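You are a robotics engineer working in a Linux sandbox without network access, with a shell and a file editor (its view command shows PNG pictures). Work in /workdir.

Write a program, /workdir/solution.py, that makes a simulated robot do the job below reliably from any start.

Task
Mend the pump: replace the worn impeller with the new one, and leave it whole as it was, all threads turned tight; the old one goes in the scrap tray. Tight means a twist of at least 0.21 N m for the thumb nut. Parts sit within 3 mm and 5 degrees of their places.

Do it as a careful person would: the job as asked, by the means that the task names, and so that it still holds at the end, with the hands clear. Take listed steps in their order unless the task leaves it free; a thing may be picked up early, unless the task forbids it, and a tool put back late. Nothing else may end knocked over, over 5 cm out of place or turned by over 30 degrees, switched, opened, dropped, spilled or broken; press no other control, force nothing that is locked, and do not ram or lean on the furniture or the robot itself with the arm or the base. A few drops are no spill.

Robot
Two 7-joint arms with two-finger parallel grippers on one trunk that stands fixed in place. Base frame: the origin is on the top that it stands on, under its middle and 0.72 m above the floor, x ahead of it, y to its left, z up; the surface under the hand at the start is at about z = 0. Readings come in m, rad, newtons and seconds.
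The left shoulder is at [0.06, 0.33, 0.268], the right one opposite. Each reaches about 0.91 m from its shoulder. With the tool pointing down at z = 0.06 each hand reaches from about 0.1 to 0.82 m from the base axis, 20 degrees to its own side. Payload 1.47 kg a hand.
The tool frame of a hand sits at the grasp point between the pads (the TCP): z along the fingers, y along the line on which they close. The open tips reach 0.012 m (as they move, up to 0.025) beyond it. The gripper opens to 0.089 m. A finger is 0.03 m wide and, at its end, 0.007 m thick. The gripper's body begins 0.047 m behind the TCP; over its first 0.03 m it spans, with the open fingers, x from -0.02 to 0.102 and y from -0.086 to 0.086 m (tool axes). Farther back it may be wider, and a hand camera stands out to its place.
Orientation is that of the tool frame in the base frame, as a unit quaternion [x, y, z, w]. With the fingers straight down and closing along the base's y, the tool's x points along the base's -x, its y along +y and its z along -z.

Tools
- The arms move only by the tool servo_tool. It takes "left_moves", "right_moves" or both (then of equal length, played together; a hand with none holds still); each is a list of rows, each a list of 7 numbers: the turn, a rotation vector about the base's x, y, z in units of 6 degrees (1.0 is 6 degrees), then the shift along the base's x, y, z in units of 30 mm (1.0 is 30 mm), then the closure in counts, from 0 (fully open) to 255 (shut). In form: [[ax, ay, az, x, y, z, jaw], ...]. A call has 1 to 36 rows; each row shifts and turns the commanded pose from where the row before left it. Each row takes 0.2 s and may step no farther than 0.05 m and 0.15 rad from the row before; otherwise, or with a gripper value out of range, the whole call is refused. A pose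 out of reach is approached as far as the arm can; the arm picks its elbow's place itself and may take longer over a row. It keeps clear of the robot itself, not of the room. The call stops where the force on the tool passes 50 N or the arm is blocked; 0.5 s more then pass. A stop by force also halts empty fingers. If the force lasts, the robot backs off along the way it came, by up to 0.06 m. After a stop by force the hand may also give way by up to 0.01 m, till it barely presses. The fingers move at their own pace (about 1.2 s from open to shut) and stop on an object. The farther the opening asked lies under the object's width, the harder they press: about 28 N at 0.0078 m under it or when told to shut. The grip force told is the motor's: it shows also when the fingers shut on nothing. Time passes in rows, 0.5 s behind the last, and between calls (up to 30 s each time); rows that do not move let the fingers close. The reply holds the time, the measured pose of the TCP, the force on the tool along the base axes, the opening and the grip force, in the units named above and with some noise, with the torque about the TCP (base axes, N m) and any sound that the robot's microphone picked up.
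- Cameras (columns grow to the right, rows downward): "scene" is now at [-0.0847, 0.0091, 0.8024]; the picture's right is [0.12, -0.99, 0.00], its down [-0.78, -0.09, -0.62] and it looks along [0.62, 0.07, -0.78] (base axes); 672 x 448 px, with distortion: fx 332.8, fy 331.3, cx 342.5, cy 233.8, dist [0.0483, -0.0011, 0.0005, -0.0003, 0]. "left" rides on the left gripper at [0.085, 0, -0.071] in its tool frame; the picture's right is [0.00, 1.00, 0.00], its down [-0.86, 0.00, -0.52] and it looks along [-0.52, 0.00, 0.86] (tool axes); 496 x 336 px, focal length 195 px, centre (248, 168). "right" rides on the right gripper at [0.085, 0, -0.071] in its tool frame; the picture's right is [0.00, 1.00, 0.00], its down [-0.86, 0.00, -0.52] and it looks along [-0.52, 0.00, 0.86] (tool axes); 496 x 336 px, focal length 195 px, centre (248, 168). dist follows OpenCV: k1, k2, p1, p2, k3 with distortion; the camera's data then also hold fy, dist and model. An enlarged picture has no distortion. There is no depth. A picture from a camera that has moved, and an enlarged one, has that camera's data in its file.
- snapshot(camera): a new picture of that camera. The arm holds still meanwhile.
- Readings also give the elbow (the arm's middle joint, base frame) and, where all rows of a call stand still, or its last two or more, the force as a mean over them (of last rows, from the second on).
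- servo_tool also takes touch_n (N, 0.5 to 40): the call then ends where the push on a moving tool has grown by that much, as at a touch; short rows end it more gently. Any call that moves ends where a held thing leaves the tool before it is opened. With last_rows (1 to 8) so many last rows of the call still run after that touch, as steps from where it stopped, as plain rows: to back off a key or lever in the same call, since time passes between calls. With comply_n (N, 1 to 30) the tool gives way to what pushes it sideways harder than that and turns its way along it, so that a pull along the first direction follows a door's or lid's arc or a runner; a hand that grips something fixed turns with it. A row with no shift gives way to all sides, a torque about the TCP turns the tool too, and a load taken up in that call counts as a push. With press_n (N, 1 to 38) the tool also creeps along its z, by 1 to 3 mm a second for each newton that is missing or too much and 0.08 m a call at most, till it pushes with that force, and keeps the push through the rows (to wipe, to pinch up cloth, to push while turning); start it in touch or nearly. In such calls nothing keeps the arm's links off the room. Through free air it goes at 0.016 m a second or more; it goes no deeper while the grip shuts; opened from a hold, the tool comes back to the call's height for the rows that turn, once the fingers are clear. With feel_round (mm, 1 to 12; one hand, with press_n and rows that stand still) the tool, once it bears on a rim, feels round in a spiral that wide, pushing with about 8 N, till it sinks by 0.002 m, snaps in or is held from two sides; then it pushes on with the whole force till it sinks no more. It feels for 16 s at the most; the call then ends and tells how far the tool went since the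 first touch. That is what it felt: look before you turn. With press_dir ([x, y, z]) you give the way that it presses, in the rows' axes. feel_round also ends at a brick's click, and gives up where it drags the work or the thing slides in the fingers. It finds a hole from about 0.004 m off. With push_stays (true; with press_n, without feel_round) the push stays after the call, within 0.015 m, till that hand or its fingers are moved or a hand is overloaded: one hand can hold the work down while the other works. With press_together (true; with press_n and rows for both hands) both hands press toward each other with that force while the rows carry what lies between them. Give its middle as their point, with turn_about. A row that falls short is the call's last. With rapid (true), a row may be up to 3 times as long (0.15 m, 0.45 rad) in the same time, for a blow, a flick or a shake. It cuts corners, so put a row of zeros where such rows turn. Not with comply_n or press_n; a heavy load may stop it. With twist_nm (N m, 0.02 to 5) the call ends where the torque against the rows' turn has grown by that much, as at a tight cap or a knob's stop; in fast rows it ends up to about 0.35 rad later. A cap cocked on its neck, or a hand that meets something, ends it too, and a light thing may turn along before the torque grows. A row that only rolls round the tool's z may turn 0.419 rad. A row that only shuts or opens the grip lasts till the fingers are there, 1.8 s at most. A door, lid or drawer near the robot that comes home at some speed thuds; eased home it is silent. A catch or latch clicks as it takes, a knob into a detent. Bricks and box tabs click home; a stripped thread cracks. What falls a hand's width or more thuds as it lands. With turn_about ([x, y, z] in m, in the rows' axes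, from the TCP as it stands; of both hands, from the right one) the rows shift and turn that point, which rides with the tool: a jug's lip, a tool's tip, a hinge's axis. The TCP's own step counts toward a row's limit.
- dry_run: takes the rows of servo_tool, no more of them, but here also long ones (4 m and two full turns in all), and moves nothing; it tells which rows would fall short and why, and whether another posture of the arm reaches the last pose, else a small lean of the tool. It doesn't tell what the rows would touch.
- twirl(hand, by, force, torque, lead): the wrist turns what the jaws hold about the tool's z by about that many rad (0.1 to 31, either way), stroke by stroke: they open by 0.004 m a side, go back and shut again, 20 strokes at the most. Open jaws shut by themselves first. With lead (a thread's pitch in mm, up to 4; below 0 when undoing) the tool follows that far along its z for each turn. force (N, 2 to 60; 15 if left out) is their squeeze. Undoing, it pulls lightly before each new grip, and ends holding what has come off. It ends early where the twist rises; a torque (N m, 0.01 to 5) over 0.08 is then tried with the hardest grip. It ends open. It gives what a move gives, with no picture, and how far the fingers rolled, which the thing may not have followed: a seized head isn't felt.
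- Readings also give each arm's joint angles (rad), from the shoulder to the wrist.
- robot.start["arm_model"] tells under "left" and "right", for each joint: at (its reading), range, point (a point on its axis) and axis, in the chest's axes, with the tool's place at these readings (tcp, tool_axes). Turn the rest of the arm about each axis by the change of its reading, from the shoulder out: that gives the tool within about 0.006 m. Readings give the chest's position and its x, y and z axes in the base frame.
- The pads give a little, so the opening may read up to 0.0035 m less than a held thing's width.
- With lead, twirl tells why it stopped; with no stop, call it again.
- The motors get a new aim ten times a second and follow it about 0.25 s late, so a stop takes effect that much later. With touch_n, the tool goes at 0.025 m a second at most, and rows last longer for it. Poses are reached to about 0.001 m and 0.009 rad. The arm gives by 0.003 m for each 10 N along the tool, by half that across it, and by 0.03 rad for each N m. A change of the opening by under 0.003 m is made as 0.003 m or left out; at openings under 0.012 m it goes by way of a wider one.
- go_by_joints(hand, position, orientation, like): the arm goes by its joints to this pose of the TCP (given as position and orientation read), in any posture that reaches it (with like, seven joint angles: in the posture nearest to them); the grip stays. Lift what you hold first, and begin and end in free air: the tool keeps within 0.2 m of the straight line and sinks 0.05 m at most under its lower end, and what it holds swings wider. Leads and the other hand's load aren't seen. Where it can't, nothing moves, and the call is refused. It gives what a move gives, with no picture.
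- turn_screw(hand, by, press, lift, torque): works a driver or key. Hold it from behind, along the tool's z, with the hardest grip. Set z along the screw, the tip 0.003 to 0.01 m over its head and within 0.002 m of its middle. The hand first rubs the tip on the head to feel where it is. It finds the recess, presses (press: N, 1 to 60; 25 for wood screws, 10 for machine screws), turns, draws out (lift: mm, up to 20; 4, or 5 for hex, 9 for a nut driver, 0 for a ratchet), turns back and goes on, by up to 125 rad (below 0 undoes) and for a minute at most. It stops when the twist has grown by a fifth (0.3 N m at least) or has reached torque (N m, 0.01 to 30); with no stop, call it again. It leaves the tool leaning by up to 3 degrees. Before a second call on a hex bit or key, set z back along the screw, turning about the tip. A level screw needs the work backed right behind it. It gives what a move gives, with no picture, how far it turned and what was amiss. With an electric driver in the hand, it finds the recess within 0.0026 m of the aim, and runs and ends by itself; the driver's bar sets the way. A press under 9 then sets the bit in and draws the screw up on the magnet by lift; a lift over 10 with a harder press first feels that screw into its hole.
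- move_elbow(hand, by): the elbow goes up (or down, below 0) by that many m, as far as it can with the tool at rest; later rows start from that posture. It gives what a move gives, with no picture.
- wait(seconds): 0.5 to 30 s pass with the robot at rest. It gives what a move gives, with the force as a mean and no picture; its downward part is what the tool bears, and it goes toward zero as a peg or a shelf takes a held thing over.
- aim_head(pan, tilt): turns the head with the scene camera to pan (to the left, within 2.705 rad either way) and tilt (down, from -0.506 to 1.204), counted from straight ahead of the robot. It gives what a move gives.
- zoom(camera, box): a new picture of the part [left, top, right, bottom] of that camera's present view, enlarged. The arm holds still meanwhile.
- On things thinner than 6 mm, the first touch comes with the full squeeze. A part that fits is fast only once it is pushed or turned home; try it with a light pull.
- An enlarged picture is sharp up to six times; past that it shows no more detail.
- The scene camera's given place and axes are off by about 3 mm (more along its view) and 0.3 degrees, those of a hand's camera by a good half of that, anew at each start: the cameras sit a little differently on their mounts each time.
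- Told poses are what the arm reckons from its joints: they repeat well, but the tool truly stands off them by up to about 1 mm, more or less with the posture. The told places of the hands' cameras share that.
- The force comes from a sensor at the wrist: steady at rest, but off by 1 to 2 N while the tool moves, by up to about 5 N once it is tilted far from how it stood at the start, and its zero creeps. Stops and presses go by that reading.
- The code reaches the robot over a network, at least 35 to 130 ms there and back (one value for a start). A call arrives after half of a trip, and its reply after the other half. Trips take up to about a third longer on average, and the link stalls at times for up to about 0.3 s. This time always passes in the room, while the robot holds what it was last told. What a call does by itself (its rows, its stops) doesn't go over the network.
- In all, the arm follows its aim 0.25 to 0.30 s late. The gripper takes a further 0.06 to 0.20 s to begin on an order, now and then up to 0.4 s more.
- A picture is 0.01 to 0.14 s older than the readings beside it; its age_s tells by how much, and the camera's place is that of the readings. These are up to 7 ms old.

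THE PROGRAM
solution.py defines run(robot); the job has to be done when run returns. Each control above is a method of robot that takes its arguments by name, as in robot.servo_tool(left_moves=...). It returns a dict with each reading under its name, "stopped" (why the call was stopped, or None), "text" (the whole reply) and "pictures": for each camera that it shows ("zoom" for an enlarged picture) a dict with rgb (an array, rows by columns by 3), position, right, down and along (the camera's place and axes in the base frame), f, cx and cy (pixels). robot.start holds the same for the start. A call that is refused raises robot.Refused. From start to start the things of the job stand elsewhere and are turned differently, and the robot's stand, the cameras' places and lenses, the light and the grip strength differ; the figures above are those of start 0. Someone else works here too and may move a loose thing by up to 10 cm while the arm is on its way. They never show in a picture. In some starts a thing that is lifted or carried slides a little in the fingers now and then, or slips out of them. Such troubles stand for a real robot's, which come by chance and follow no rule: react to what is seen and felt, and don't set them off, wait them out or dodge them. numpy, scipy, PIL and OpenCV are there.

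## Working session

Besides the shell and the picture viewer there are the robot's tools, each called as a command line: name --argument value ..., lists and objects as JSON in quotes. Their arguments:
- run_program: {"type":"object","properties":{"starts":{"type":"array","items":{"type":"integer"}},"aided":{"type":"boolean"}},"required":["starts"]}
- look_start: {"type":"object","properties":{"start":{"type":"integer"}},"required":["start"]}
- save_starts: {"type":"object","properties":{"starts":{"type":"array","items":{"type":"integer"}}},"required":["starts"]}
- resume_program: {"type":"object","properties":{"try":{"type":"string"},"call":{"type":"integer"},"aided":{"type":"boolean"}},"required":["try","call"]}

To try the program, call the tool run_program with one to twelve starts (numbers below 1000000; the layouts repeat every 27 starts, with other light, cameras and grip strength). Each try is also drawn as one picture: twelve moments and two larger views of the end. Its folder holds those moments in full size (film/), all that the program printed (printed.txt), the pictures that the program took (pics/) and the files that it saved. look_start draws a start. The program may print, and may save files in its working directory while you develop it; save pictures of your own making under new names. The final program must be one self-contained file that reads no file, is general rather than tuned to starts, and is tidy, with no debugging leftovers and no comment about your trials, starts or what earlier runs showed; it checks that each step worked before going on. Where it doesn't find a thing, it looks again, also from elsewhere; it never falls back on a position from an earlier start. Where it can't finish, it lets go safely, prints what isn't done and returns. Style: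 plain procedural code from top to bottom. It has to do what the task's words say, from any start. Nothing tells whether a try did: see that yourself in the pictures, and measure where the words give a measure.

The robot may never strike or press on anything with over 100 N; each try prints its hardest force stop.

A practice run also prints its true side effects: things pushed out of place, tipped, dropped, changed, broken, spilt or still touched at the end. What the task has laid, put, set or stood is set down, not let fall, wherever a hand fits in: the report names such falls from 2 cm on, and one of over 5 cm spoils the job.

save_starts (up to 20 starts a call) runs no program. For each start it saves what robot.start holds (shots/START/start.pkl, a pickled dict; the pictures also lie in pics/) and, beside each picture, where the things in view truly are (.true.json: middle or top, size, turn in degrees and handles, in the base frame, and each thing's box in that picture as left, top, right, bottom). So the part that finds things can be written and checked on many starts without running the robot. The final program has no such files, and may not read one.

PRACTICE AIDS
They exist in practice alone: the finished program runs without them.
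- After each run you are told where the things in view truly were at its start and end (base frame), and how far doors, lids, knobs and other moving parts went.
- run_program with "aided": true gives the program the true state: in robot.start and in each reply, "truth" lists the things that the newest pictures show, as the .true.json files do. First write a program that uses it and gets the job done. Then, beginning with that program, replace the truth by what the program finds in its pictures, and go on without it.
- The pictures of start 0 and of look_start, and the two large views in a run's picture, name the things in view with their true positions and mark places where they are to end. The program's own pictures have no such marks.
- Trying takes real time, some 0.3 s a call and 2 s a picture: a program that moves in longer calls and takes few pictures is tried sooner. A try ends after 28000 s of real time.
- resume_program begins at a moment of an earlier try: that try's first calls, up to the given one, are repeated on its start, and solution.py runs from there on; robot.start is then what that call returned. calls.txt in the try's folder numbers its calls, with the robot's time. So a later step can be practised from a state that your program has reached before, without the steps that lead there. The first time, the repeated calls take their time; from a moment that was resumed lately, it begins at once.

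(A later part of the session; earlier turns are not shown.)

run_program --starts '[1,3,6,8,10,11,14,20,24,26]' --aided true

```text
start 1: the program ran to its end; ended at 946 s after 601 calls; force stops 0; side effects: none; picture: runs/021_start1/film.png
truly, at the start (base frame, m): new impeller middle [0.393, -0.075, 0.02], turned 152.0 degrees; pump cover middle [0.45, 0.06, 0.09], turned -180.0 degrees; thumb nut middle [0.518, 0.06, 0.089], turned -180.0 degrees; thumb nut middle [0.382, 0.06, 0.089], turned -180.0 degrees; worn impeller middle [0.45, 0.06, 0.072], turned -180.0 degrees; scrap top [0.67, -0.06, 0.004], turned -180.0 degrees; leaflet middle [0.604, -0.283, 0.133], turned -176.0 degrees; scrap tray middle [0.67, -0.06, 0.018], turned -180.0 degrees
truly, at the end (base frame, m): new impeller middle [0.45, 0.06, 0.072], turned 152.0 degrees; pump cover middle [0.45, 0.059, 0.09], turned -180.0 degrees; thumb nut middle [0.518, 0.06, 0.089], turned -12.0 degrees; thumb nut middle [0.382, 0.06, 0.089], turned -2.0 degrees; worn impeller middle [0.683, -0.053, 0.024], turned 89.0 degrees; scrap top [0.675, -0.061, 0.004], turned 177.0 degrees
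276.7 Setback: the thumb nut slipped out of the fingers
354.2 Setback: the pump cover slipped out of the fingers
385.1 Setback: the pump cover slipped out of the fingers
410.5 Setback: the fingers missed the pump cover
477.6 Setback: the worn impeller slipped out of the fingers
557.1 Setback: the new impeller slipped out of the fingers
946.3 The pump is mended.

start 3: the program ran to its end; ended at 819 s after 489 calls; force stops 0; side effects: none; picture: runs/021_start3/film.png
truly, at the start (base frame, m): new impeller middle [0.401, 0.046, 0.02], turned -165.0 degrees; pump cover middle [0.55, 0.06, 0.09], turned -180.0 degrees; thumb nut middle [0.618, 0.06, 0.089], turned -180.0 degrees; thumb nut middle [0.482, 0.06, 0.089], turned -180.0 degrees; scrap top [0.788, 0.086, 0.004], turned 164.0 degrees; leaflet middle [0.633, -0.195, 0.133], turned -163.0 degrees
truly, at the end (base frame, m): new impeller middle [0.55, 0.06, 0.072], turned -166.0 degrees; pump cover middle [0.55, 0.06, 0.09], turned 180.0 degrees; thumb nut middle [0.618, 0.06, 0.089], turned -156.0 degrees; thumb nut middle [0.482, 0.06, 0.089], turned -131.0 degrees; worn impeller middle [0.791, 0.084, 0.024], turned 121.0 degrees; scrap top [0.79, 0.086, 0.004], turned 164.0 degrees
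314.0 Setback: the pump cover slipped out of the fingers
390.3 Setback: the worn impeller slipped out of the fingers
484.3 Setback: the fingers missed the pump cover
527.6 Setback: the pump cover slipped out of the fingers
819.1 The pump is mended.

start 6: the program ran to its end; ended at 1039 s after 605 calls; force stops 0; side effects: none; picture: runs/021_start6/film.png
truly, at the start (base frame, m): new impeller middle [0.703, 0.09, 0.02], turned -43.0 degrees; pump cover middle [0.55, 0.06, 0.09], turned 180.0 degrees; thumb nut middle [0.618, 0.06, 0.089], turned 180.0 degrees; thumb nut middle [0.482, 0.06, 0.089], turned 180.0 degrees; scrap top [0.77, -0.06, 0.004], turned 180.0 degrees; leaflet middle [0.649, -0.278, 0.133], turned -179.0 degrees
truly, at the end (base frame, m): new impeller middle [0.55, 0.06, 0.072], turned -43.0 degrees; pump cover middle [0.55, 0.059, 0.09], turned 180.0 degrees; thumb nut middle [0.618, 0.06, 0.089], turned -163.0 degrees; thumb nut middle [0.482, 0.06, 0.089], turned -86.0 degrees; worn impeller middle [0.774, -0.065, 0.024], turned -150.0 degrees; scrap top [0.77, -0.06, 0.004], turned 180.0 degrees
318.6 Setback: the pump cover slipped out of the fingers
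433.2 Setback: the new impeller slipped out of the fingers
592.1 Setback: the thumb nut slipped out of the fingers
760.5 Setback: the fingers missed the thumb nut
1039.3 The pump is mended.

start 8: the program ran to its end; ended at 852 s after 478 calls; force stops 0; side effects: none; picture: runs/021_start8/film.png
truly, at the start (base frame, m): new impeller middle [0.564, 0.085, 0.02], turned 78.0 degrees; pump cover middle [0.45, 0.06, 0.09], turned 180.0 degrees; thumb nut middle [0.518, 0.06, 0.089], turned 180.0 degrees; thumb nut middle [0.382, 0.06, 0.089], turned 180.0 degrees; worn impeller middle [0.45, 0.06, 0.072], turned 180.0 degrees; scrap top [0.67, -0.06, 0.004], turned 180.0 degrees; leaflet middle [0.586, -0.284, 0.133], turned 179.0 degrees
truly, at the end (base frame, m): new impeller middle [0.45, 0.06, 0.072], turned 78.0 degrees; pump cover middle [0.45, 0.061, 0.09], turned 180.0 degrees; thumb nut middle [0.518, 0.06, 0.089], turned -139.0 degrees; thumb nut middle [0.382, 0.06, 0.089], turned -5.0 degrees; worn impeller middle [0.675, -0.066, 0.024], turned -170.0 degrees; scrap top [0.67, -0.06, 0.004], turned 180.0 degrees
353.9 Setback: the worn impeller slipped out of the fingers
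536.0 Setback: the pump cover slipped out of the fingers
851.5 The pump is mended.

start 10: the program ran to its end; ended at 1033 s after 523 calls; force stops 0; side effects: none; picture: runs/021_start10/film.png
truly, at the start (base frame, m): new impeller middle [0.752, 0.2, 0.02], turned -113.0 degrees; pump cover middle [0.55, 0.06, 0.09], turned -180.0 degrees; thumb nut middle [0.618, 0.06, 0.089], turned -180.0 degrees; thumb nut middle [0.482, 0.06, 0.089], turned -180.0 degrees; scrap top [0.77, -0.06, 0.004], turned -180.0 degrees; leaflet middle [0.663, -0.273, 0.133], turned 179.0 degrees; scrap tray middle [0.77, -0.06, 0.018], turned -180.0 degrees
truly, at the end (base frame, m): new impeller middle [0.752, 0.2, 0.02], turned -113.0 degrees; pump cover middle [0.483, 0.263, 0.018], turned -124.0 degrees; thumb nut middle [0.625, 0.2, 0.009], turned -119.0 degrees; thumb nut middle [0.399, 0.094, 0.009], turned 13.0 degrees; worn impeller middle [0.55, 0.06, 0.072], turned 180.0 degrees; scrap top [0.77, -0.06, 0.004], turned -180.0 degrees
283.8 Setback: the thumb nut slipped out of the fingers
361.6 Setback: the pump cover slipped out of the fingers
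538.0 Setback: the pump cover does not lie as it seemed to
653.4 Setback: the pump cover is not to be seen
778.4 Setback: the pump cover is not to be seen
909.1 Setback: the pump cover is not to be seen
1019.3 Setback: neither hand can get at the pump cover
1022.2 Setback: neither hand can get at the pump cover
1023.8 Setback: neither hand can get at the pump cover
1032.8 Not done: take off the cover; lay the worn impeller in the scrap tray; fit the new impeller; fit the cover; fi

start 11: the program ran to its end; ended at 1419 s after 701 calls; force stops 0; side effects: none; picture: runs/021_start11/film.png
truly, at the start (base frame, m): new impeller middle [0.1, 0.108, 0.02], turned 75.0 degrees; pump cover middle [0.19, 0.0, 0.09], turned -90.0 degrees; thumb nut middle [0.19, 0.068, 0.089], turned -90.0 degrees; thumb nut middle [0.19, -0.068, 0.089], turned -90.0 degrees; worn impeller middle [0.19, 0.0, 0.072], turned -90.0 degrees; scrap top [0.263, 0.18, 0.004], turned 33.0 degrees; leaflet middle [0.496, 0.067, 0.133], turned -90.0 degrees; scrap tray middle [0.263, 0.18, 0.018], turned 33.0 degrees
truly, at the end (base frame, m): new impeller middle [0.224, -0.006, 0.085], turned 85.0 degrees; pump cover middle [0.385, -0.28, 0.018], turned -80.0 degrees; thumb nut middle [0.34, 0.035, 0.009], turned -67.0 degrees; thumb nut middle [0.361, -0.128, 0.009], turned -176.0 degrees; worn impeller middle [0.26, 0.18, 0.024], turned -90.0 degrees; scrap top [0.263, 0.18, 0.004], turned 33.0 degrees
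323.3 Setback: the pump cover slipped out of the fingers
465.0 Setback: the worn impeller slipped out of the fingers
610.5 Setback: the new impeller slipped out of the fingers
660.6 Setback: the fingers met something on the way to the new impeller
782.1 Setback: the new impeller is not to be seen
852.2 Setback: the fingers missed the new impeller
991.7 Setback: the new impeller is not to be seen
1134.5 Setback: the new impeller is not to be seen
1277.7 Setback: the new impeller is not to be seen
1418.6 Setback: the new impeller is not to be seen
1418.6 Not done: fit the new impeller; fit the cover; fit and tighten the first nut; fit and tighten the second nut

start 14: the program ran to its end; ended at 1416 s after 708 calls; force stops 0; side effects: none; picture: runs/021_start14/film.png
truly, at the start (base frame, m): new impeller middle [0.496, -0.266, 0.02], turned -161.0 degrees; pump cover middle [0.29, -0.276, 0.09], turned 135.0 degrees; thumb nut middle [0.338, -0.324, 0.089], turned 135.0 degrees; thumb nut middle [0.242, -0.228, 0.089], turned 135.0 degrees; worn impeller middle [0.29, -0.276, 0.072], turned 135.0 degrees; scrap top [0.361, -0.516, 0.004], turned 135.0 degrees; scrap tray middle [0.361, -0.516, 0.018], turned 135.0 degrees; leaflet middle [0.199, -0.649, 0.133], turned 131.0 degrees
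truly, at the end (base frame, m): new impeller middle [0.496, -0.266, 0.02], turned -161.0 degrees; pump cover middle [0.418, -0.162, 0.018], turned 131.0 degrees; thumb nut middle [0.431, -0.355, 0.009], turned 30.0 degrees; thumb nut middle [0.282, -0.114, 0.009], turned -59.0 degrees; worn impeller middle [0.29, -0.276, 0.072], turned 135.0 degrees; scrap top [0.361, -0.516, 0.004], turned 135.0 degrees
185.6 Setback: the left hand fell short
302.1 Setback: the thumb nut slipped out of the fingers
447.7 Setback: the pump cover slipped out of the fingers
582.8 Setback: the pump cover is not to be seen
708.0 Setback: the pump cover is not to be seen
834.3 Setback: the pump cover is not to be seen
978.6 Setback: the pump cover is not to be seen
1125.6 Setback: the pump cover is not to be seen
1270.9 Setback: the pump cover is not to be seen
1416.2 Setback: the pump cover is not to be seen
1416.2 Not done: take off the cover; lay the worn impeller in the scrap tray; fit the new impeller; fit the cover; fi

start 20: the program ran to its end; ended at 1286 s after 521 calls; force stops 0; side effects: tp worn was dropped, not set down; picture: runs/021_start20/film.png
truly, at the start (base frame, m): new impeller middle [0.096, 0.097, 0.02], turned -85.0 degrees; pump cover middle [0.19, 0.0, 0.09], turned -90.0 degrees; thumb nut middle [0.19, 0.068, 0.089], turned -90.0 degrees; thumb nut middle [0.19, -0.068, 0.089], turned -90.0 degrees; worn impeller middle [0.19, 0.0, 0.072], turned -90.0 degrees; scrap top [0.266, 0.172, 0.004], turned -41.0 degrees; leaflet middle [0.522, 0.169, 0.133], turned -89.0 degrees; scrap tray middle [0.266, 0.172, 0.018], turned -41.0 degrees
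truly, at the end (base frame, m): new impeller middle [0.096, 0.097, 0.02], turned -85.0 degrees; pump cover middle [0.415, -0.218, 0.018], turned -90.0 degrees; thumb nut middle [0.34, 0.02, 0.009], turned -5.0 degrees; thumb nut middle [0.309, -0.114, 0.009], turned 42.0 degrees; worn impeller middle [0.23, 0.077, 0.021], turned 30.0 degrees; scrap top [0.268, 0.176, 0.004], turned -40.0 degrees
170.2 Setback: the thumb nut slipped out of the fingers
324.9 Setback: the thumb nut slipped out of the fingers
437.1 Setback: the worn impeller slipped out of the fingers
609.1 Setback: the worn impeller is not to be seen
646.7 Setback: neither hand can get at the worn impeller
849.5 Setback: the worn impeller is not to be seen
932.3 Setback: neither hand can get at the worn impeller
1002.6 Setback: neither hand can get at the worn impeller
1072.8 Setback: neither hand can get at the worn impeller
1286.1 Setback: the worn impeller is not to be seen
1286.1 Not done: lay the worn impeller in the scrap tray; fit the new impeller; fit the cover; fit and tighten the fi

start 24: the program ran to its end; ended at 1633 s after 927 calls; force stops 0; side effects: tp worn was dropped, not set down; picture: runs/021_start24/film.png
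truly, at the start (base frame, m): new impeller middle [0.262, 0.405, 0.02], turned -11.0 degrees; pump cover middle [0.24, 0.255, 0.09], turned -135.0 degrees; thumb nut middle [0.288, 0.303, 0.089], turned -135.0 degrees; thumb nut middle [0.192, 0.207, 0.089], turned -135.0 degrees; worn impeller middle [0.24, 0.255, 0.072], turned -135.0 degrees; scrap top [0.481, 0.325, 0.004], turned -135.0 degrees; leaflet middle [0.505, 0.085, 0.133], turned -135.0 degrees; scrap tray middle [0.481, 0.325, 0.018], turned -135.0 degrees
truly, at the end (base frame, m): new impeller middle [0.262, 0.405, 0.02], turned -11.0 degrees; pump cover middle [0.28, -0.129, 0.018], turned -134.0 degrees; thumb nut middle [0.383, 0.198, 0.009], turned 26.0 degrees; thumb nut middle [0.279, 0.109, 0.009], turned -52.0 degrees; worn impeller middle [0.425, 0.234, 0.019], turned -102.0 degrees; scrap top [0.484, 0.328, 0.004], turned -134.0 degrees
157.5 Setback: the thumb nut slipped out of the fingers
381.5 Setback: the thumb nut slipped out of the fingers
421.8 Setback: the fingers met something on the way to the thumb nut
763.7 Setback: the pump cover slipped out of the fingers
790.7 Setback: the fingers missed the pump cover
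874.1 Setback: the worn impeller slipped out of the fingers
979.1 Setback: the worn impeller is not to be seen
1087.2 Setback: the worn impeller is not to be seen
1197.1 Setback: the worn impeller is not to be seen
1306.2 Setback: the worn impeller is not to be seen
1414.7 Setback: the worn impeller is not to be seen
1523.5 Setback: the worn impeller is not to be seen
1632.9 Setback: the worn impeller is not to be seen
1632.9 Not done: lay the worn impeller in the scrap tray; fit the new impeller; fit the cover; fit and tighten the fi

start 26: the program ran to its end; ended at 531 s after 280 calls; force stops 0; side effects: none; picture: runs/021_start26/film.png
truly, at the start (base frame, m): new impeller middle [0.502, 0.228, 0.02], turned 25.0 degrees; pump cover middle [0.45, 0.06, 0.09], turned 180.0 degrees; thumb nut middle [0.518, 0.06, 0.089], turned 180.0 degrees; thumb nut middle [0.382, 0.06, 0.089], turned 180.0 degrees; worn impeller middle [0.45, 0.06, 0.072], turned 180.0 degrees; scrap top [0.67, -0.06, 0.004], turned 180.0 degrees; leaflet middle [0.576, -0.291, 0.133], turned 178.0 degrees
truly, at the end (base frame, m): new impeller middle [0.502, 0.228, 0.02], turned 25.0 degrees; pump cover middle [0.45, 0.06, 0.09], turned 180.0 degrees; thumb nut middle [0.518, 0.06, 0.089], turned 180.0 degrees; thumb nut middle [0.061, -0.151, 0.009], turned -6.0 degrees; worn impeller middle [0.45, 0.06, 0.072], turned 180.0 degrees; scrap top [0.67, -0.06, 0.004], turned 180.0 degrees
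174.1 Setback: the thumb nut slipped out of the fingers
265.1 Setback: stopped in row 8 (right hand): the arm was blocked (forearm on something outside); the commanded pose
304.3 Setback: stopped in row 17 (right hand): the arm was blocked (forearm on something outside); the commanded pos
348.0 Setback: stopped in row 1 (right hand): the arm was blocked (forearm on something outside); the commanded pose
394.1 Setback: stopped in row 16 (right hand): the arm was blocked (forearm on something outside); the commanded pos
438.6 Setback: stopped in row 7 (right hand): the arm was blocked (forearm on something outside); the commanded pose
477.5 Setback: stopped in row 17 (right hand): the arm was blocked (forearm on something outside); the commanded pos
515.2 Setback: stopped in row 17 (right hand): the arm was blocked (forearm on something outside); the commanded pos
530.6 Not done: take off the first nut; take off the second nut; take off the cover; lay the worn impeller in the sc
```

```bash
cd /workdir; grep -H DROPPED runs/021*/log.txt | sed 's/runs.021_//; s/.log.txt:/ /' | cut -c1-190; grep -h "elbow" runs/021_start{1,24}/log.txt | head -12 | cut -c1-170
```

```text
start1 [ 276.7 #161] DROPPED thumb nut row 2/16 at [526.1, 66.3, 153.9] from pump 76 -> ([0.594, 0.066, 0.009], 'tilt', 0, 'from pump', 144)
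start1 [ 354.2 #210] DROPPED pump cover row 6/17 at [504.4, 154.3, 156.8] from pump 109 -> ([0.472, 0.178, 0.018], 'tilt', 0, 'from pump', 121)
start1 [ 477.6 #319] DROPPED worn impeller row 8/18 at [549.3, 6.3, 166.3] from pump 112 -> ([0.56, 0.015, 0.036], 'tilt', 32, 'from pump', 118)
start1 [ 557.1 #373] DROPPED new impeller row 13/16 at [451.3, 59.8, 166.3] from pump 1 -> ([0.45, 0.057, 0.09], 'tilt', 12, 'from pump', 3)
start10 [ 283.8 #160] DROPPED thumb nut row 12/16 at [624.6, 199.6, 134.9] from pump 157 -> ([0.628, 0.198, 0.009], 'tilt', 0, 'from pump', 157)
start10 [ 361.6 #210] DROPPED pump cover row 1/17 at [540.9, 75.4, 157.3] from pump 18 -> ([0.483, 0.263, 0.018], 'tilt', 180, 'from pump', 213)
start11 [ 323.3 #181] DROPPED pump cover row 9/24 at [310.9, -102.4, 157.0] from pump 159 -> ([0.334, -0.103, 0.031], 'tilt', 14, 'from pump', 177)
start11 [ 465.0 #263] DROPPED worn impeller row 0/14 at [190.4, -0.5, 150.7] from pump 1 -> ([0.191, 0.0, 0.091], 'tilt', 3, 'from pump', 1)
start11 [ 610.5 #339] DROPPED new impeller row 13/15 at [190.4, -0.1, 154.4] from pump 1 -> ([0.222, -0.001, 0.085], 'tilt', 98, 'from pump', 31)
start14 [ 302.1 #204] DROPPED thumb nut row 5/24 at [357.7, -330.3, 153.7] from pump 87 -> ([0.282, -0.114, 0.009], 'tilt', 0, 'from pump', 163)
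start14 [ 447.7 #285] DROPPED pump cover row 2/16 at [315.3, -246.8, 156.6] from pump 39 -> ([0.418, -0.162, 0.018], 'tilt', 180, 'from pump', 172)
start20 [ 170.2 #100] DROPPED thumb nut row 11/21 at [290.8, 42.4, 154.1] from pump 109 -> ([0.19, -0.068, 0.089], 'tilt', 0, 'from pump', 68)
start20 [ 324.9 #193] DROPPED thumb nut row 10/42 at [220.8, -73.5, 153.9] from pump 80 -> ([0.255, -0.219, 0.009], 'tilt', 0, 'from pump', 228)
start20 [ 437.1 #264] DROPPED worn impeller row 4/14 at [214.3, 51.7, 166.5] from pump 57 -> ([0.23, 0.077, 0.021], 'tilt', 137, 'from pump', 87)
start24 [ 157.5 #85] DROPPED thumb nut row 32/36 at [355.8, 170.0, 134.4] from pump 144 -> ([0.341, 0.167, 0.014], 'tilt', 90, 'from pump', 134)
start24 [ 763.7 #446] DROPPED pump cover row 20/26 at [281.1, -111.6, 156.8] from pump 368 -> ([0.284, -0.107, 0.018], 'tilt', 0, 'from pump', 364)
start24 [ 874.1 #513] DROPPED worn impeller row 4/18 at [297.4, 257.5, 166.1] from pump 58 -> ([0.425, 0.234, 0.019], 'tilt', 126, 'from pump', 187)
start26 [ 174.1 #99] DROPPED thumb nut row 3/48 at [376.3, 61.3, 154.1] from pump 73 -> ([0.518, 0.06, 0.089], 'tilt', 0, 'from pump', 69)
start3 [ 314.0 #176] DROPPED pump cover row 1/16 at [545.2, 80.3, 156.9] from pump 20 -> ([0.55, 0.06, 0.09], 'tilt', 0, 'from pump', 1)
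start3 [ 390.3 #225] DROPPED worn impeller row 6/17 at [634.0, 78.4, 166.3] from pump 86 -> ([0.713, 0.218, 0.02], 'tilt', 0, 'from pump', 227)
start3 [ 527.6 #322] DROPPED pump cover row 14/22 at [513.0, 170.1, 156.6] from pump 115 -> ([0.514, 0.174, 0.018], 'tilt', 0, 'from pump', 118)
start6 [ 318.6 #181] DROPPED pump cover row 0/17 at [549.8, 58.4, 156.8] from pump 1 -> ([0.549, 0.06, 0.09], 'tilt', 0, 'from pump', 2)
start6 [ 433.2 #254] DROPPED new impeller row 15/16 at [550.1, 58.3, 144.2] from pump 0 -> ([0.55, 0.059, 0.088], 'tilt', 3, 'from pump', 1)
start6 [ 592.1 #360] DROPPED thumb nut row 2/12 at [399.3, 93.9, 94.4] from pump 155 -> ([0.396, 0.153, 0.009], 'tilt', 180, 'from pump', 181)
start8 [ 353.9 #196] DROPPED worn impeller row 1/17 at [442.7, 69.1, 166.0] from pump 12 -> ([0.45, 0.06, 0.078], 'tilt', 2, 'from pump', 1)
start8 [ 536.0 #302] DROPPED pump cover row 0/19 at [384.8, 275.0, 64.7] from pump 224 -> ([0.384, 0.275, 0.018], 'tilt', 0, 'from pump', 225)
[  24.5 #8]    elbow right [-82.1, -273.9, 523.9] -> [28.1, -273.2, 558.1] 3.5s None
[  52.9 #26]    elbow left [-68.0, 268.9, 530.0] -> [7.9, 266.9, 554.1] 1.2s None
[ 395.9 #239]    elbow left [179.0, 194.0, 505.0] -> [193.9, 248.0, 520.9] 2.4s None
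[ 418.3 #252]    elbow left [161.1, 252.9, 537.0] -> [167.0, 280.1, 541.0] 1.3s None
[ 421.2 #256]    elbow left [226.1, 225.1, 492.0] -> [232.1, 250.0, 497.9] 1.3s None
[ 456.0 #279]    elbow left [283.2, 215.9, 428.9] -> [287.0, 250.8, 444.0] 1.1s None
[ 613.6 #406]    elbow right [195.1, -182.8, 489.0] -> [170.9, -170.9, 494.0] 1.0s None
[ 670.1 #443]    elbow left [-40.1, 268.1, 541.0] -> [21.0, 270.9, 556.9] 1.2s None
[  19.2 #7]    elbow left [-32.9, 266.0, 543.1] -> [41.0, 275.2, 559.9] 3.5s None
[  44.2 #23]    elbow right [-46.0, -266.9, 539.1] -> [4.1, -266.9, 554.1] 1.2s None
[  45.5 #25]    elbow right [4.1, -266.9, 554.1] -> [41.0, -274.9, 559.8] 1.3s None
[ 161.8 #88]    elbow right [21.2, -90.8, 440.9] -> [110.9, -158.0, 505.9] 1.6s None
```

```bash
cd /workdir; show(){ grep -v "dry:" runs/021_start$1/log.txt | grep -v "touch_n': 8\|   true \|elbow" | sed -n "/$2/,\$p" | head -$3 | cut -c1-180; }; echo 10; show 10 "DROPPED pump cover" 24; echo 14; show 14 "DROPPED pump cover" 12; echo 26; show 26 "DROPPED" 16
```

```text
10
[ 361.6 #210] DROPPED pump cover row 1/17 at [540.9, 75.4, 157.3] from pump 18 -> ([0.483, 0.263, 0.018], 'tilt', 180, 'from pump', 213)
Setback: the pump cover slipped out of the fingers
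[ 369.8 #216]   snapshot left v015
[ 369.8 #216]   spot_part ('pump cover', 0.83, [483.9, 262.5, 0.0])
[ 371.6 #218]   choose_grasp ('pump cover', ('left', [4.71, -0.0]))
[ 374.2 #220]   look pump cover v016 at [484.8, 263.4, 0.0] moved [0.9, 0.9] share 0.16 err [1.8, 0.4, 0.0] true tilt 180 yaw -124.0
[ 378.2 #224]   snapshot left v017
[ 378.2 #224]   spot_part ('pump cover', 0.61, [267.9, 394.5, 0.0])
[ 389.2 #232]   lying pump cover ['v018', 'v019'] cpu 3 ([479.9, 252.4, 2.4], 'tilt 21 share 0.43', 'err [-0.8, -4.7, 1.2] true tilt 180 yaw -124.0')
[ 397.1 #236]   lying pump cover ['v020', 'v021'] cpu 4 ([483.7, 257.1, 0.6], 'tilt 10 share 0.45', 'err [0.9, -2.9, 0.4] true tilt 180 yaw -124.0')
[ 397.1 #236]   lying pump cover ['v022', 'v023'] cpu 3 ([486.3, 251.9, 0.3], 'tilt 18 share 0.44', 'err [2.1, -5.7, -0.6] true tilt 180 yaw -124.0')
[ 410.1 #240]   lying pump cover ['v024', 'v025'] cpu 6 ([482.3, 276.9, -1.8], 'tilt 17 share 0.42', 'err [0.1, 8.5, -2.7] true tilt 180 yaw -124.0')
[ 410.1 #240]   lying pump cover ['v026', 'v027'] cpu 5 ([488.4, 252.5, -0.1], 'tilt 19 share 0.40', 'err [3.2, -5.2, -1.0] true tilt 180 yaw -124.0')
[ 410.1 #240]   lying pump cover ['v028', 'v029'] cpu 3 ([474.2, 270.7, 0.6], 'tilt 17 share 0.43', 'err [-4.5, 4.5, -0.2] true tilt 180 yaw -124.0')
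[ 433.4 #245]   snapshot left v030
[ 433.4 #245]   spot_part ('pump cover', 0.75, [404.9, 117.5, 0.0])
[ 439.2 #249]   snapshot left v031
[ 439.2 #249]   spot_part ('pump cover', 0.72, [413.9, 105.5, 0.0])
[ 445.9 #253]   snapshot left v032
[ 445.9 #253]   spot_part ('pump cover', 0.64, [609.9, 201.5, 0.0])
[ 457.1 #258]   snapshot scene v033
[ 457.1 #258]   spot_part ('pump cover', 0.8, [378.9, 94.5, 0.0])
[ 467.3 #262]   snapshot right v034
[ 467.3 #262]   spot_part ('pump cover', 0.7, [490.9, 15.5, 0.0])
14
[ 447.7 #285] DROPPED pump cover row 2/16 at [315.3, -246.8, 156.6] from pump 39 -> ([0.418, -0.162, 0.018], 'tilt', 180, 'from pump', 172)
Setback: the pump cover slipped out of the fingers
[ 453.6 #291]   snapshot right v019
[ 453.6 #291]   spot_part ('pump cover', 0.9, [417.3, -160.7, 0.0])
[ 455.4 #293]   choose_grasp ('pump cover', ('right', [-0.68, 0.0]))
[ 457.7 #295]   look pump cover v020 at [416.8, -164.4, 0.0] moved [-0.5, -3.7] share 0.18 err [-1.2, -2.4, 0.0] true tilt 180 yaw 131.0
[ 462.2 #299]   snapshot right v021
[ 462.2 #299]   spot_part ('pump cover', 0.71, [290.3, -126.7, 0.0])
[ 473.4 #307]   lying pump cover ['v022', 'v023'] cpu 3 ([426.8, -170.2, 1.8], 'tilt 18 share 0.48', 'err [4.4, -5.0, 1.0] true tilt 180 yaw 131.0')
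[ 481.1 #311]   lying pump cover ['v024', 'v025'] cpu 4 ([407.4, -172.2, -0.6], 'tilt 21 share 0.45', 'err [-6.1, -5.8, -1.7] true tilt 180 yaw 131.0')
[ 481.1 #311]   lying pump cover ['v026', 'v027'] cpu 5 ([428.5, -171.1, 2.2], 'tilt 20 share 0.46', 'err [5.5, -5.4, 1.1] true tilt 180 yaw 131.0')
[ 495.4 #315]   lying pump cover ['v028', 'v029'] cpu 4 ([428.7, -166.8, 0.7], 'tilt 18 share 0.47', 'err [5.5, -3.0, -0.2] true tilt 180 yaw 131.0')
26
[ 174.1 #99] DROPPED thumb nut row 3/48 at [376.3, 61.3, 154.1] from pump 73 -> ([0.518, 0.06, 0.089], 'tilt', 0, 'from pump', 69)
Setback: the thumb nut slipped out of the fingers
[ 187.0 #106]   snapshot left v009
[ 195.4 #110]   snapshot left v010
[ 216.9 #120]   lying thumb nut ['v011', 'v012'] cpu 0 None
[ 222.3 #124]   lying thumb nut ['v013', 'v014'] cpu 0 None
[ 222.3 #124]   lying thumb nut ['v015', 'v016'] cpu 2 ([388.6, -208.1, 39.4], 'tilt 32 share 0.29', 'err [-126.7, -272.0, -41.9] true tilt 0 yaw 180.0')
[ 230.2 #128]   lying thumb nut ['v017', 'v018'] cpu 0 None
[ 230.2 #128]   lying thumb nut ['v019', 'v020'] cpu 2 ([389.6, -204.5, 82.1], 'tilt 90 share 0.30', 'err [-130.6, -273.3, -6.9] true tilt 0 yaw 180.0')
[ 230.2 #128]   lying thumb nut ['v021', 'v022'] cpu 1 ([395.0, -202.8, 64.2], 'tilt 91 share 0.44', 'err [-123.3, -271.7, -24.9] true tilt 0 yaw 180.0')
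[ 247.7 #138]   lying thumb nut ['v023', 'v024'] cpu 7 ([60.3, -151.4, 17.5], 'tilt 178 share 1.00', 'err [-0.8, -0.8, -0.5] true tilt 180 yaw -6.0')
[ 256.3 #140]   choose_righting ('right', 'heading', np.float64(3.14), 'leans', np.float64(1.07), np.float64(-0.5), 'end', 1.57)
[ 260.4 #142]   look thumb nut v025 at [60.8, -151.0, 18.0] moved [0.6, 0.9] share 0.99 err [-0.2, 0.0, 0.0] true tilt 180 yaw -6.0
[ 265.1 #144]    stop {'touch_n': 6} stopped in row 8 (right hand): the arm was blocked (forearm on something outside); the commanded pose is now the measured one [88.7, -154.5, 78
Setback: stopped in row 8 (right hand): the arm was blocked (forearm on something outside); the commanded pose is now the measured one
[ 266.4 #145]    note {} None [88.7, -154.5, 78.4] [-0.2, 0.3, 0.7] 0.04 0.0496 hardest press of base, trunk or arm so far: 53 N
```

```bash
cd /workdir; ls; ls dev; wc -l dev/p*.py; cat dev/build.sh; ls runs | tail -40
```

```text
dev
dev_v1
pics
runs
shots
solution.py
start0
build.sh
e1.py
e2.py
e3.py
e4.py
e5.py
e5run.py
e6.py
ed.py
elb.py
geo.py
lib0.py
list.py
m0.png
m1.png
m2.png
mkres.py
mock.py
mont.py
mount0.pkl
p1_head.py
p2_motion.py
p3_vision.py
p4_find.py
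p4b.txt
p5_plan.py
p6_steps.py
rel.py
res.py
t1.py
t2.py
t3.py
t4.py
t5.py
t6.py
t7.py
t8.py
tail.py
v.png
vis.py
  119 dev/p1_head.py
  187 dev/p2_motion.py
  250 dev/p3_vision.py
  284 dev/p4_find.py
  189 dev/p5_plan.py
  428 dev/p6_steps.py
 1457 total
#!/bin/sh
cd /workdir; cat dev/p[1-6]_*.py > solution.py
[ "$1" = final ] || cat dev/tail.py $2 >> solution.py
python3 -c "import solution"; rm -rf __pycache__; wc -l solution.py
016_start36
016_start39
016_start43
016_start52
016_start53
016_start9
017_start0
017_start12
017_start13
017_start19
017_start2
017_start21
017_start25
017_start4
017_start5
017_start53
017_start7
017_start9
018_start0
018_start12
018_start7
019_start7
020_start0
020_start10
020_start11
020_start2
020_start24
020_start4
020_start5
020_start8
021_start1
021_start10
021_start11
021_start14
021_start20
021_start24
021_start26
021_start3
021_start6
021_start8
```

```bash
cd /workdir; cat dev/p1_head.py dev/p2_motion.py
```

```text
"""Mend the pump: swap the worn impeller for the new one and close the pump again.

The two thumb nuts and the cover are taken off and stood on the bench, the worn
impeller is laid in the scrap tray, the new one is set on the shaft, and cover
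and nuts go back to where they were measured before they came off.

Lengths are in m, angles in rad. A part's place is the middle of its foot.
"""
import re
from itertools import chain, combinations, islice, product
from types import SimpleNamespace

import cv2
import numpy as np
from scipy import ndimage
from scipy.optimize import least_squares
from scipy.spatial.transform import Rotation as Rot

UP = np.array([0.0, 0.0, 1.0])

# The robot.
SHOULDER = {"left": np.array([0.06, 0.33, 0.268]), "right": np.array([0.06, -0.33, 0.268])}
POLE = np.array([-0.01, 0.0, 0.0])      # the foot of the head's mast
SIDE = {"left": 1.0, "right": -1.0}
FULL_OPENING = 0.089
TIP = 0.025                  # fingertips beyond the TCP at a narrow opening
HALF_FINGER = 0.015          # half of a finger's width
SPIN_LIMIT = 2.85            # the last joint is kept within this
SPIN_MIDDLE = -0.3           # the left camera's turn from outward in the middle of that range
PARK_AZIMUTH = 2.0           # an idle arm points this far to its own side
CRUISE = 0.44                # TCP height for swinging an arm in or out
LOOKOUT = 0.35               # TCP height for searching the bench
HOVER = 0.07                 # how far over its grasp a hand looks at a part
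HEADINGS = np.arange(24) * np.pi / 12
HAND_CAMERA = SimpleNamespace(at=np.array([0.085, 0.0, -0.071]), f=194.6, size=(496, 336),
                              axes=np.array([[0, 1, 0], [-0.8545, 0, -0.5195], [-0.5195, 0, 0.8545]]))
# Balls (x, y, z, radius in the tool frame) for fingers, their way in, knuckles, camera, palm and wrist.
HAND_SHAPE = np.array([[0, 0.027, 0.011, 0.014], [0, -0.027, 0.011, 0.014], [0, 0.015, 0.011, 0.008],
                       [0, -0.015, 0.011, 0.008], [0, 0.05, -0.035, 0.025], [0, -0.05, -0.035, 0.025],
                       [0.08, 0.025, -0.075, 0.028], [0.08, -0.025, -0.075, 0.028],
                       [0, 0, -0.09, 0.043], [0, 0, -0.17, 0.05], [0, 0, -0.247, 0.055]])

# The pump.
STUD_OFFSET = 0.068          # from the shaft to each stud
STUD_TOP = 0.095
SPOUT_TOP = 0.108
COLLAR = 0.005               # the height of the collar under a nut's knurl
PITCH = 0.001
TIGHT_TWISTS = (0.32, 0.28, 0.25)    # N m asked for in turn; 0.21 is the least that will do
PROBES = np.array([(0, 0), (-2, 0), (2, 0), (1, 1.8), (-1, -1.8), (-1, 1.8), (1, -1.8), (-4, 0), (4, 0)]) / 1000
TRAY_WIDTH, TRAY_RIM, TRAY_FLOOR = 0.15, 0.035, 0.004

# The loose parts. width: between the pads; tips, waist: height over the foot of the fingertips
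# and of the point that they pinch; leans: tool leans to take the part with;
# mouth, rest, seat: height of the foot as it meets its pin, when pushed on, and when home;
# tint: weights of L, a and b in finding edges;
# rings: its circular edges as (x of the middle, z, radius, what of it shows).
NUT = SimpleNamespace(
    radius=0.014, height=0.018, width=0.028, tips=0.002, waist=0.0115, leans=(0.0, 0.26, 0.52),
    mouth=STUD_TOP, rest=0.086, seat=0.080, tint=(0.25, 1.0, 0.3),
    rings=[(0, COLLAR, 0.0137, "near"), (0, 0.018, 0.0137, "far"), (0, 0.018, 0.0036, "top"),
           (0, 0.0, 0.009, "collar"), (0, 0.0, 0.0036, "bottom")])
IMPELLER = SimpleNamespace(
    radius=0.036, height=0.040, width=0.022, tips=0.0235, waist=0.035, leans=(0.0, 0.26, 0.52, 0.75, -0.3),
    mouth=0.080, rest=0.052, seat=0.052, tint=(1.0, 1.0, 1.0),
    rings=[(0, 0.0015, 0.036, "near"), (0, 0.0025, 0.036, "far"), (0, 0.040, 0.0093, "top")])
# The cover: without its ears, whole, and with the nuts on it.
PLATE = SimpleNamespace(
    tint=(1.0, 0.5, 0.5), rings=[(0, 0.008, 0.053, "flanks"), (0, 0.036, 0.019, "top"), (0, 0.036, 0.0141, "top")])
COVER = SimpleNamespace(
    radius=0.081, height=0.036, width=0.038, tips=0.014, waist=0.028, leans=(0.0, 0.26, 0.52),
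    mouth=STUD_TOP, rest=0.072, seat=0.072, tint=PLATE.tint,
    rings=PLATE.rings + [(x, 0.008, radius, shows) for x in (STUD_OFFSET, -STUD_OFFSET)
                         for radius, shows in ((0.0034, "top"), (0.013, "outer"))])
PUMP = SimpleNamespace(
    tint=PLATE.tint,
    rings=PLATE.rings + [(x, 0.026, radius, shows) for x in (STUD_OFFSET, -STUD_OFFSET)
                         for radius, shows in ((0.0137, "far"), (0.0036, "top"))])

# The map of the bench.
CELL = 0.005
GRID = np.stack(np.meshgrid(np.arange(-0.2, 1.05, CELL), np.arange(-0.85, 0.85, CELL), [0.0],
                            indexing="ij"), -1)[:, :, 0]


class Setback(Exception):
    """A step did not work out and can be tried again."""


def wrap(angle):
    return (angle + np.pi) % (2 * np.pi) - np.pi


def level(angle):
    """The horizontal unit vector at this azimuth."""
    return np.array([np.cos(angle), np.sin(angle), 0.0])


def bearing(vector):
    return np.arctan2(vector[1], vector[0])


def apart(a, b=(0.0, 0.0)):
    """Horizontal distance."""
    return np.linalg.norm(np.asarray(a)[..., :2] - np.asarray(b)[..., :2], axis=-1)


def upright(yaw):
    return Rot.from_euler("z", yaw)


def yaw_of(turn):
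    return bearing(turn.apply([1, 0, 0]))


def tilt_of(turn):
    return np.arccos(np.clip(turn.apply(UP)[2], -1, 1))


# ---------------------------------------------------------------- moving the arms

def call(job, control, **arguments):
    """Use a control of the robot and keep its readings."""
    try:
        reply = getattr(job.robot, control)(**arguments)
    except job.robot.Refused as refusal:
        raise Setback(f"{control} was refused: {refusal}")
    job.now.update(reply)
    return reply


def tool_pose(job, hand):
    return np.array(job.now[hand + "_position"]), Rot.from_quat(job.now[hand + "_orientation"])


def attitude(heading, lean=0.0):
    """Fingers down, the camera on the side `heading`, the fingers leaning toward that side."""
    return Rot.from_euler("ZYX", [heading, -lean, np.pi])


def heading_and_lean(turn):
    across, along = turn.apply([[0, 1, 0], [0, 0, 1]])
    heading = bearing(across) + np.pi / 2
    return heading, np.arctan2(along @ level(heading), -along[2])


def raised(pose, by):
    return pose[0] + by * UP, pose[1]


def spin_joint(job, hand):
    """The last joint's angle, counted anticlockwise as seen from above."""
    return SIDE[hand] * job.now[hand + "_joint angles"][6]


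def stance_of(hand, pose, spin_near=0.0):
    """A pose about the shoulder: azimuth, radius, height, the camera's spin from outward, lean."""
    offset = pose[0] - SHOULDER[hand]
    heading, lean = heading_and_lean(pose[1])
    spin = spin_near + wrap(heading - bearing(offset) - spin_near)
    return np.array([bearing(offset), np.hypot(*offset[:2]), pose[0][2], spin, lean])


def present_stance(job, hand):
    return stance_of(hand, tool_pose(job, hand), spin_joint(job, hand))


def pose_of(hand, stance):
    azimuth, radius, height, spin, lean = stance
    position = SHOULDER[hand] + radius * level(azimuth)
    position[2] = height
    return position, attitude(azimuth + spin, lean)


def sweep(hand, stances):
    """Poses that lead through these stances on arcs about the shoulder."""
    poses = []
    for a, b in zip(stances, stances[1:]):
        change = b - a
        count = int(np.ceil(max(abs(change[0]) / 0.4, abs(change[0] + change[3]) / 0.8, 1e-6)))
        poses += [pose_of(hand, a + change * k / count) for k in range(1, count + 1)]
    return poses


def route(hand, start, goal, height):
    """Up, across at `height` or more, and down to the pose `goal`."""
    end = stance_of(hand, goal, SIDE[hand] * SPIN_MIDDLE)
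    over_start, over_end = start.copy(), end.copy()
    over_start[2], over_end[2] = max(start[2], height), max(end[2], height)
    stances = [start, over_start, over_end, end]
    if start[2] > CRUISE - 0.03:
        stances.insert(2, np.array([end[0], min(max(end[1], 0.3), 0.42), CRUISE - 0.04, end[3], end[4]]))
    return sweep(hand, stances)


def rows_through(job, hand, poses, step=np.inf, turn_step=np.inf):
    rows, (position, turn) = [], tool_pose(job, hand)
    for next_position, next_turn in poses:
        shift, twist = next_position - position, (next_turn * turn.inv()).as_rotvec()
        count = int(np.ceil(max(np.linalg.norm(shift) / step, np.linalg.norm(twist) / turn_step, 1e-6)))
        rows += [[*(twist / count / np.radians(6)), *(shift / count / 0.03), job.jaw[hand]]] * count
        position, turn = next_position, next_turn
    return rows


def roll_rows(job, hand, angle):
    """Rows that turn the upright tool on the spot, anticlockwise as seen from above."""
    count = int(np.ceil(abs(angle) / 0.41 + 1e-6))
    axis = -tool_pose(job, hand)[1].apply(UP)
    return [[*(axis * angle / count / np.radians(6)), 0, 0, 0, job.jaw[hand]]] * count


def jaw_rows(job, hand, opening):
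    job.jaw[hand] = 255 * min(max(1 - opening / FULL_OPENING, 0.0), 1.0)
    return [[0, 0, 0, 0, 0, 0, job.jaw[hand]]]


def first_short_row(job, hand, rows):
    """The index of the first row that the arm could not follow, or None."""
    reply = call(job, "dry_run", **{hand + "_moves": np.array(rows, float).tolist()})
    short = re.search(r"would fall short: rows? (\d+)", reply["text"])
    return int(short.group(1)) - 1 if short else None


def can_follow(job, hand, poses):
    rows = rows_through(job, hand, poses)
    return len(rows) <= 36 and first_short_row(job, hand, rows) is None


def holds(job, hand, part):
    width = job.now[hand + "_gripper_width"]
    return -0.004 < width - part.kind.width < 0.0015 and job.now[hand + "_grip_force"] > 5


def play(job, hand, rows, **guards):
    """Run rows. Tells whether a guard ended them; any other stop is a setback."""
    for first in range(0, len(rows), 36):
        batch = np.array(rows[first:first + 36], float).tolist()
        reply = call(job, "servo_tool", **{hand + "_moves": batch}, **guards)
        if job.held and not holds(job, hand, job.held):
            part, job.held = job.held, None
            part.at, part.lost, part.seated = tool_pose(job, hand)[0] * [1, 1, 0], True, False
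            raise Setback(f"the {part.name} slipped out of the fingers")
        if guards and "asked" in (reply["stopped"] or ""):
            return True
        if reply["stopped"] or "out of reach" in reply["text"]:
            raise Setback(reply["stopped"] or f"the {hand} hand fell short")
    return False


def follow(job, hand, poses, step=0.04):
    """Move through free air and make sure that the hand arrives."""
    play(job, hand, rows_through(job, hand, poses, step, 0.14))
    position, turn = tool_pose(job, hand)
    if np.linalg.norm(position - poses[-1][0]) > 0.006 or (turn * poses[-1][1].inv()).magnitude() > 0.06:
        raise Setback(f"the {hand} hand fell short")


def settle(job, hand, pose):
    """Come to a pose nearby as closely as the arm can."""
    for _ in range(3):
        follow(job, hand, [pose], 0.015)
        if apart(tool_pose(job, hand)[0], pose[0]) < 0.0005:
            break


def feel(job, hand, pose, force, step=0.004):
    """Move slowly toward a pose. Tells whether a push of `force` N came first."""
    return play(job, hand, rows_through(job, hand, [pose], step, 0.05), touch_n=force)


def park(job, hand):
    """Raise an arm and swing it out to its own side."""
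    start = present_stance(job, hand)
    lifted = np.maximum(start, [-np.inf, 0, travel_height(job), -np.inf, -np.inf])
    home = np.array([SIDE[hand] * PARK_AZIMUTH, 0.35, CRUISE + 0.02, 0.0, 0.0])
    for swing, radius in ((0.0, 0.5), (0.0, 0.38), (0.3, 0.42), (0.6, 0.42), (0.0, 0.6)):
        high = np.array([start[0] + SIDE[hand] * swing, np.clip(start[1], 0.3, radius), CRUISE, start[3], 0.0])
        poses = sweep(hand, [start, lifted, high, home])
        if can_follow(job, hand, poses):
            break
    follow(job, hand, poses, 0.048)
    job.hand = None


def take_hand(job, hand):
    """One arm works at a time, with its elbow up, and by its own measure of the pump; the other keeps clear."""
    if job.hand not in (None, hand):
        park(job, job.hand)
    job.hand = hand
    call(job, "move_elbow", hand=hand, by=0.2)
    if hand in job.pump_seen:
        place_pump(job, job.pump_seen[hand])


def travel_height(job, part=None):
    """TCP height at which the fingers, and a part in them, pass over the pump."""
    top = SPOUT_TOP if job.cover.seated else STUD_TOP + 0.004
    return top + 0.015 + TIP + (part.kind.tips + 0.004 if part else 0.0)


def travel(job, hand, goal):
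    poses = route(hand, present_stance(job, hand), goal, travel_height(job, job.held))
    follow(job, hand, poses, 0.02 if job.held else 0.045)
```

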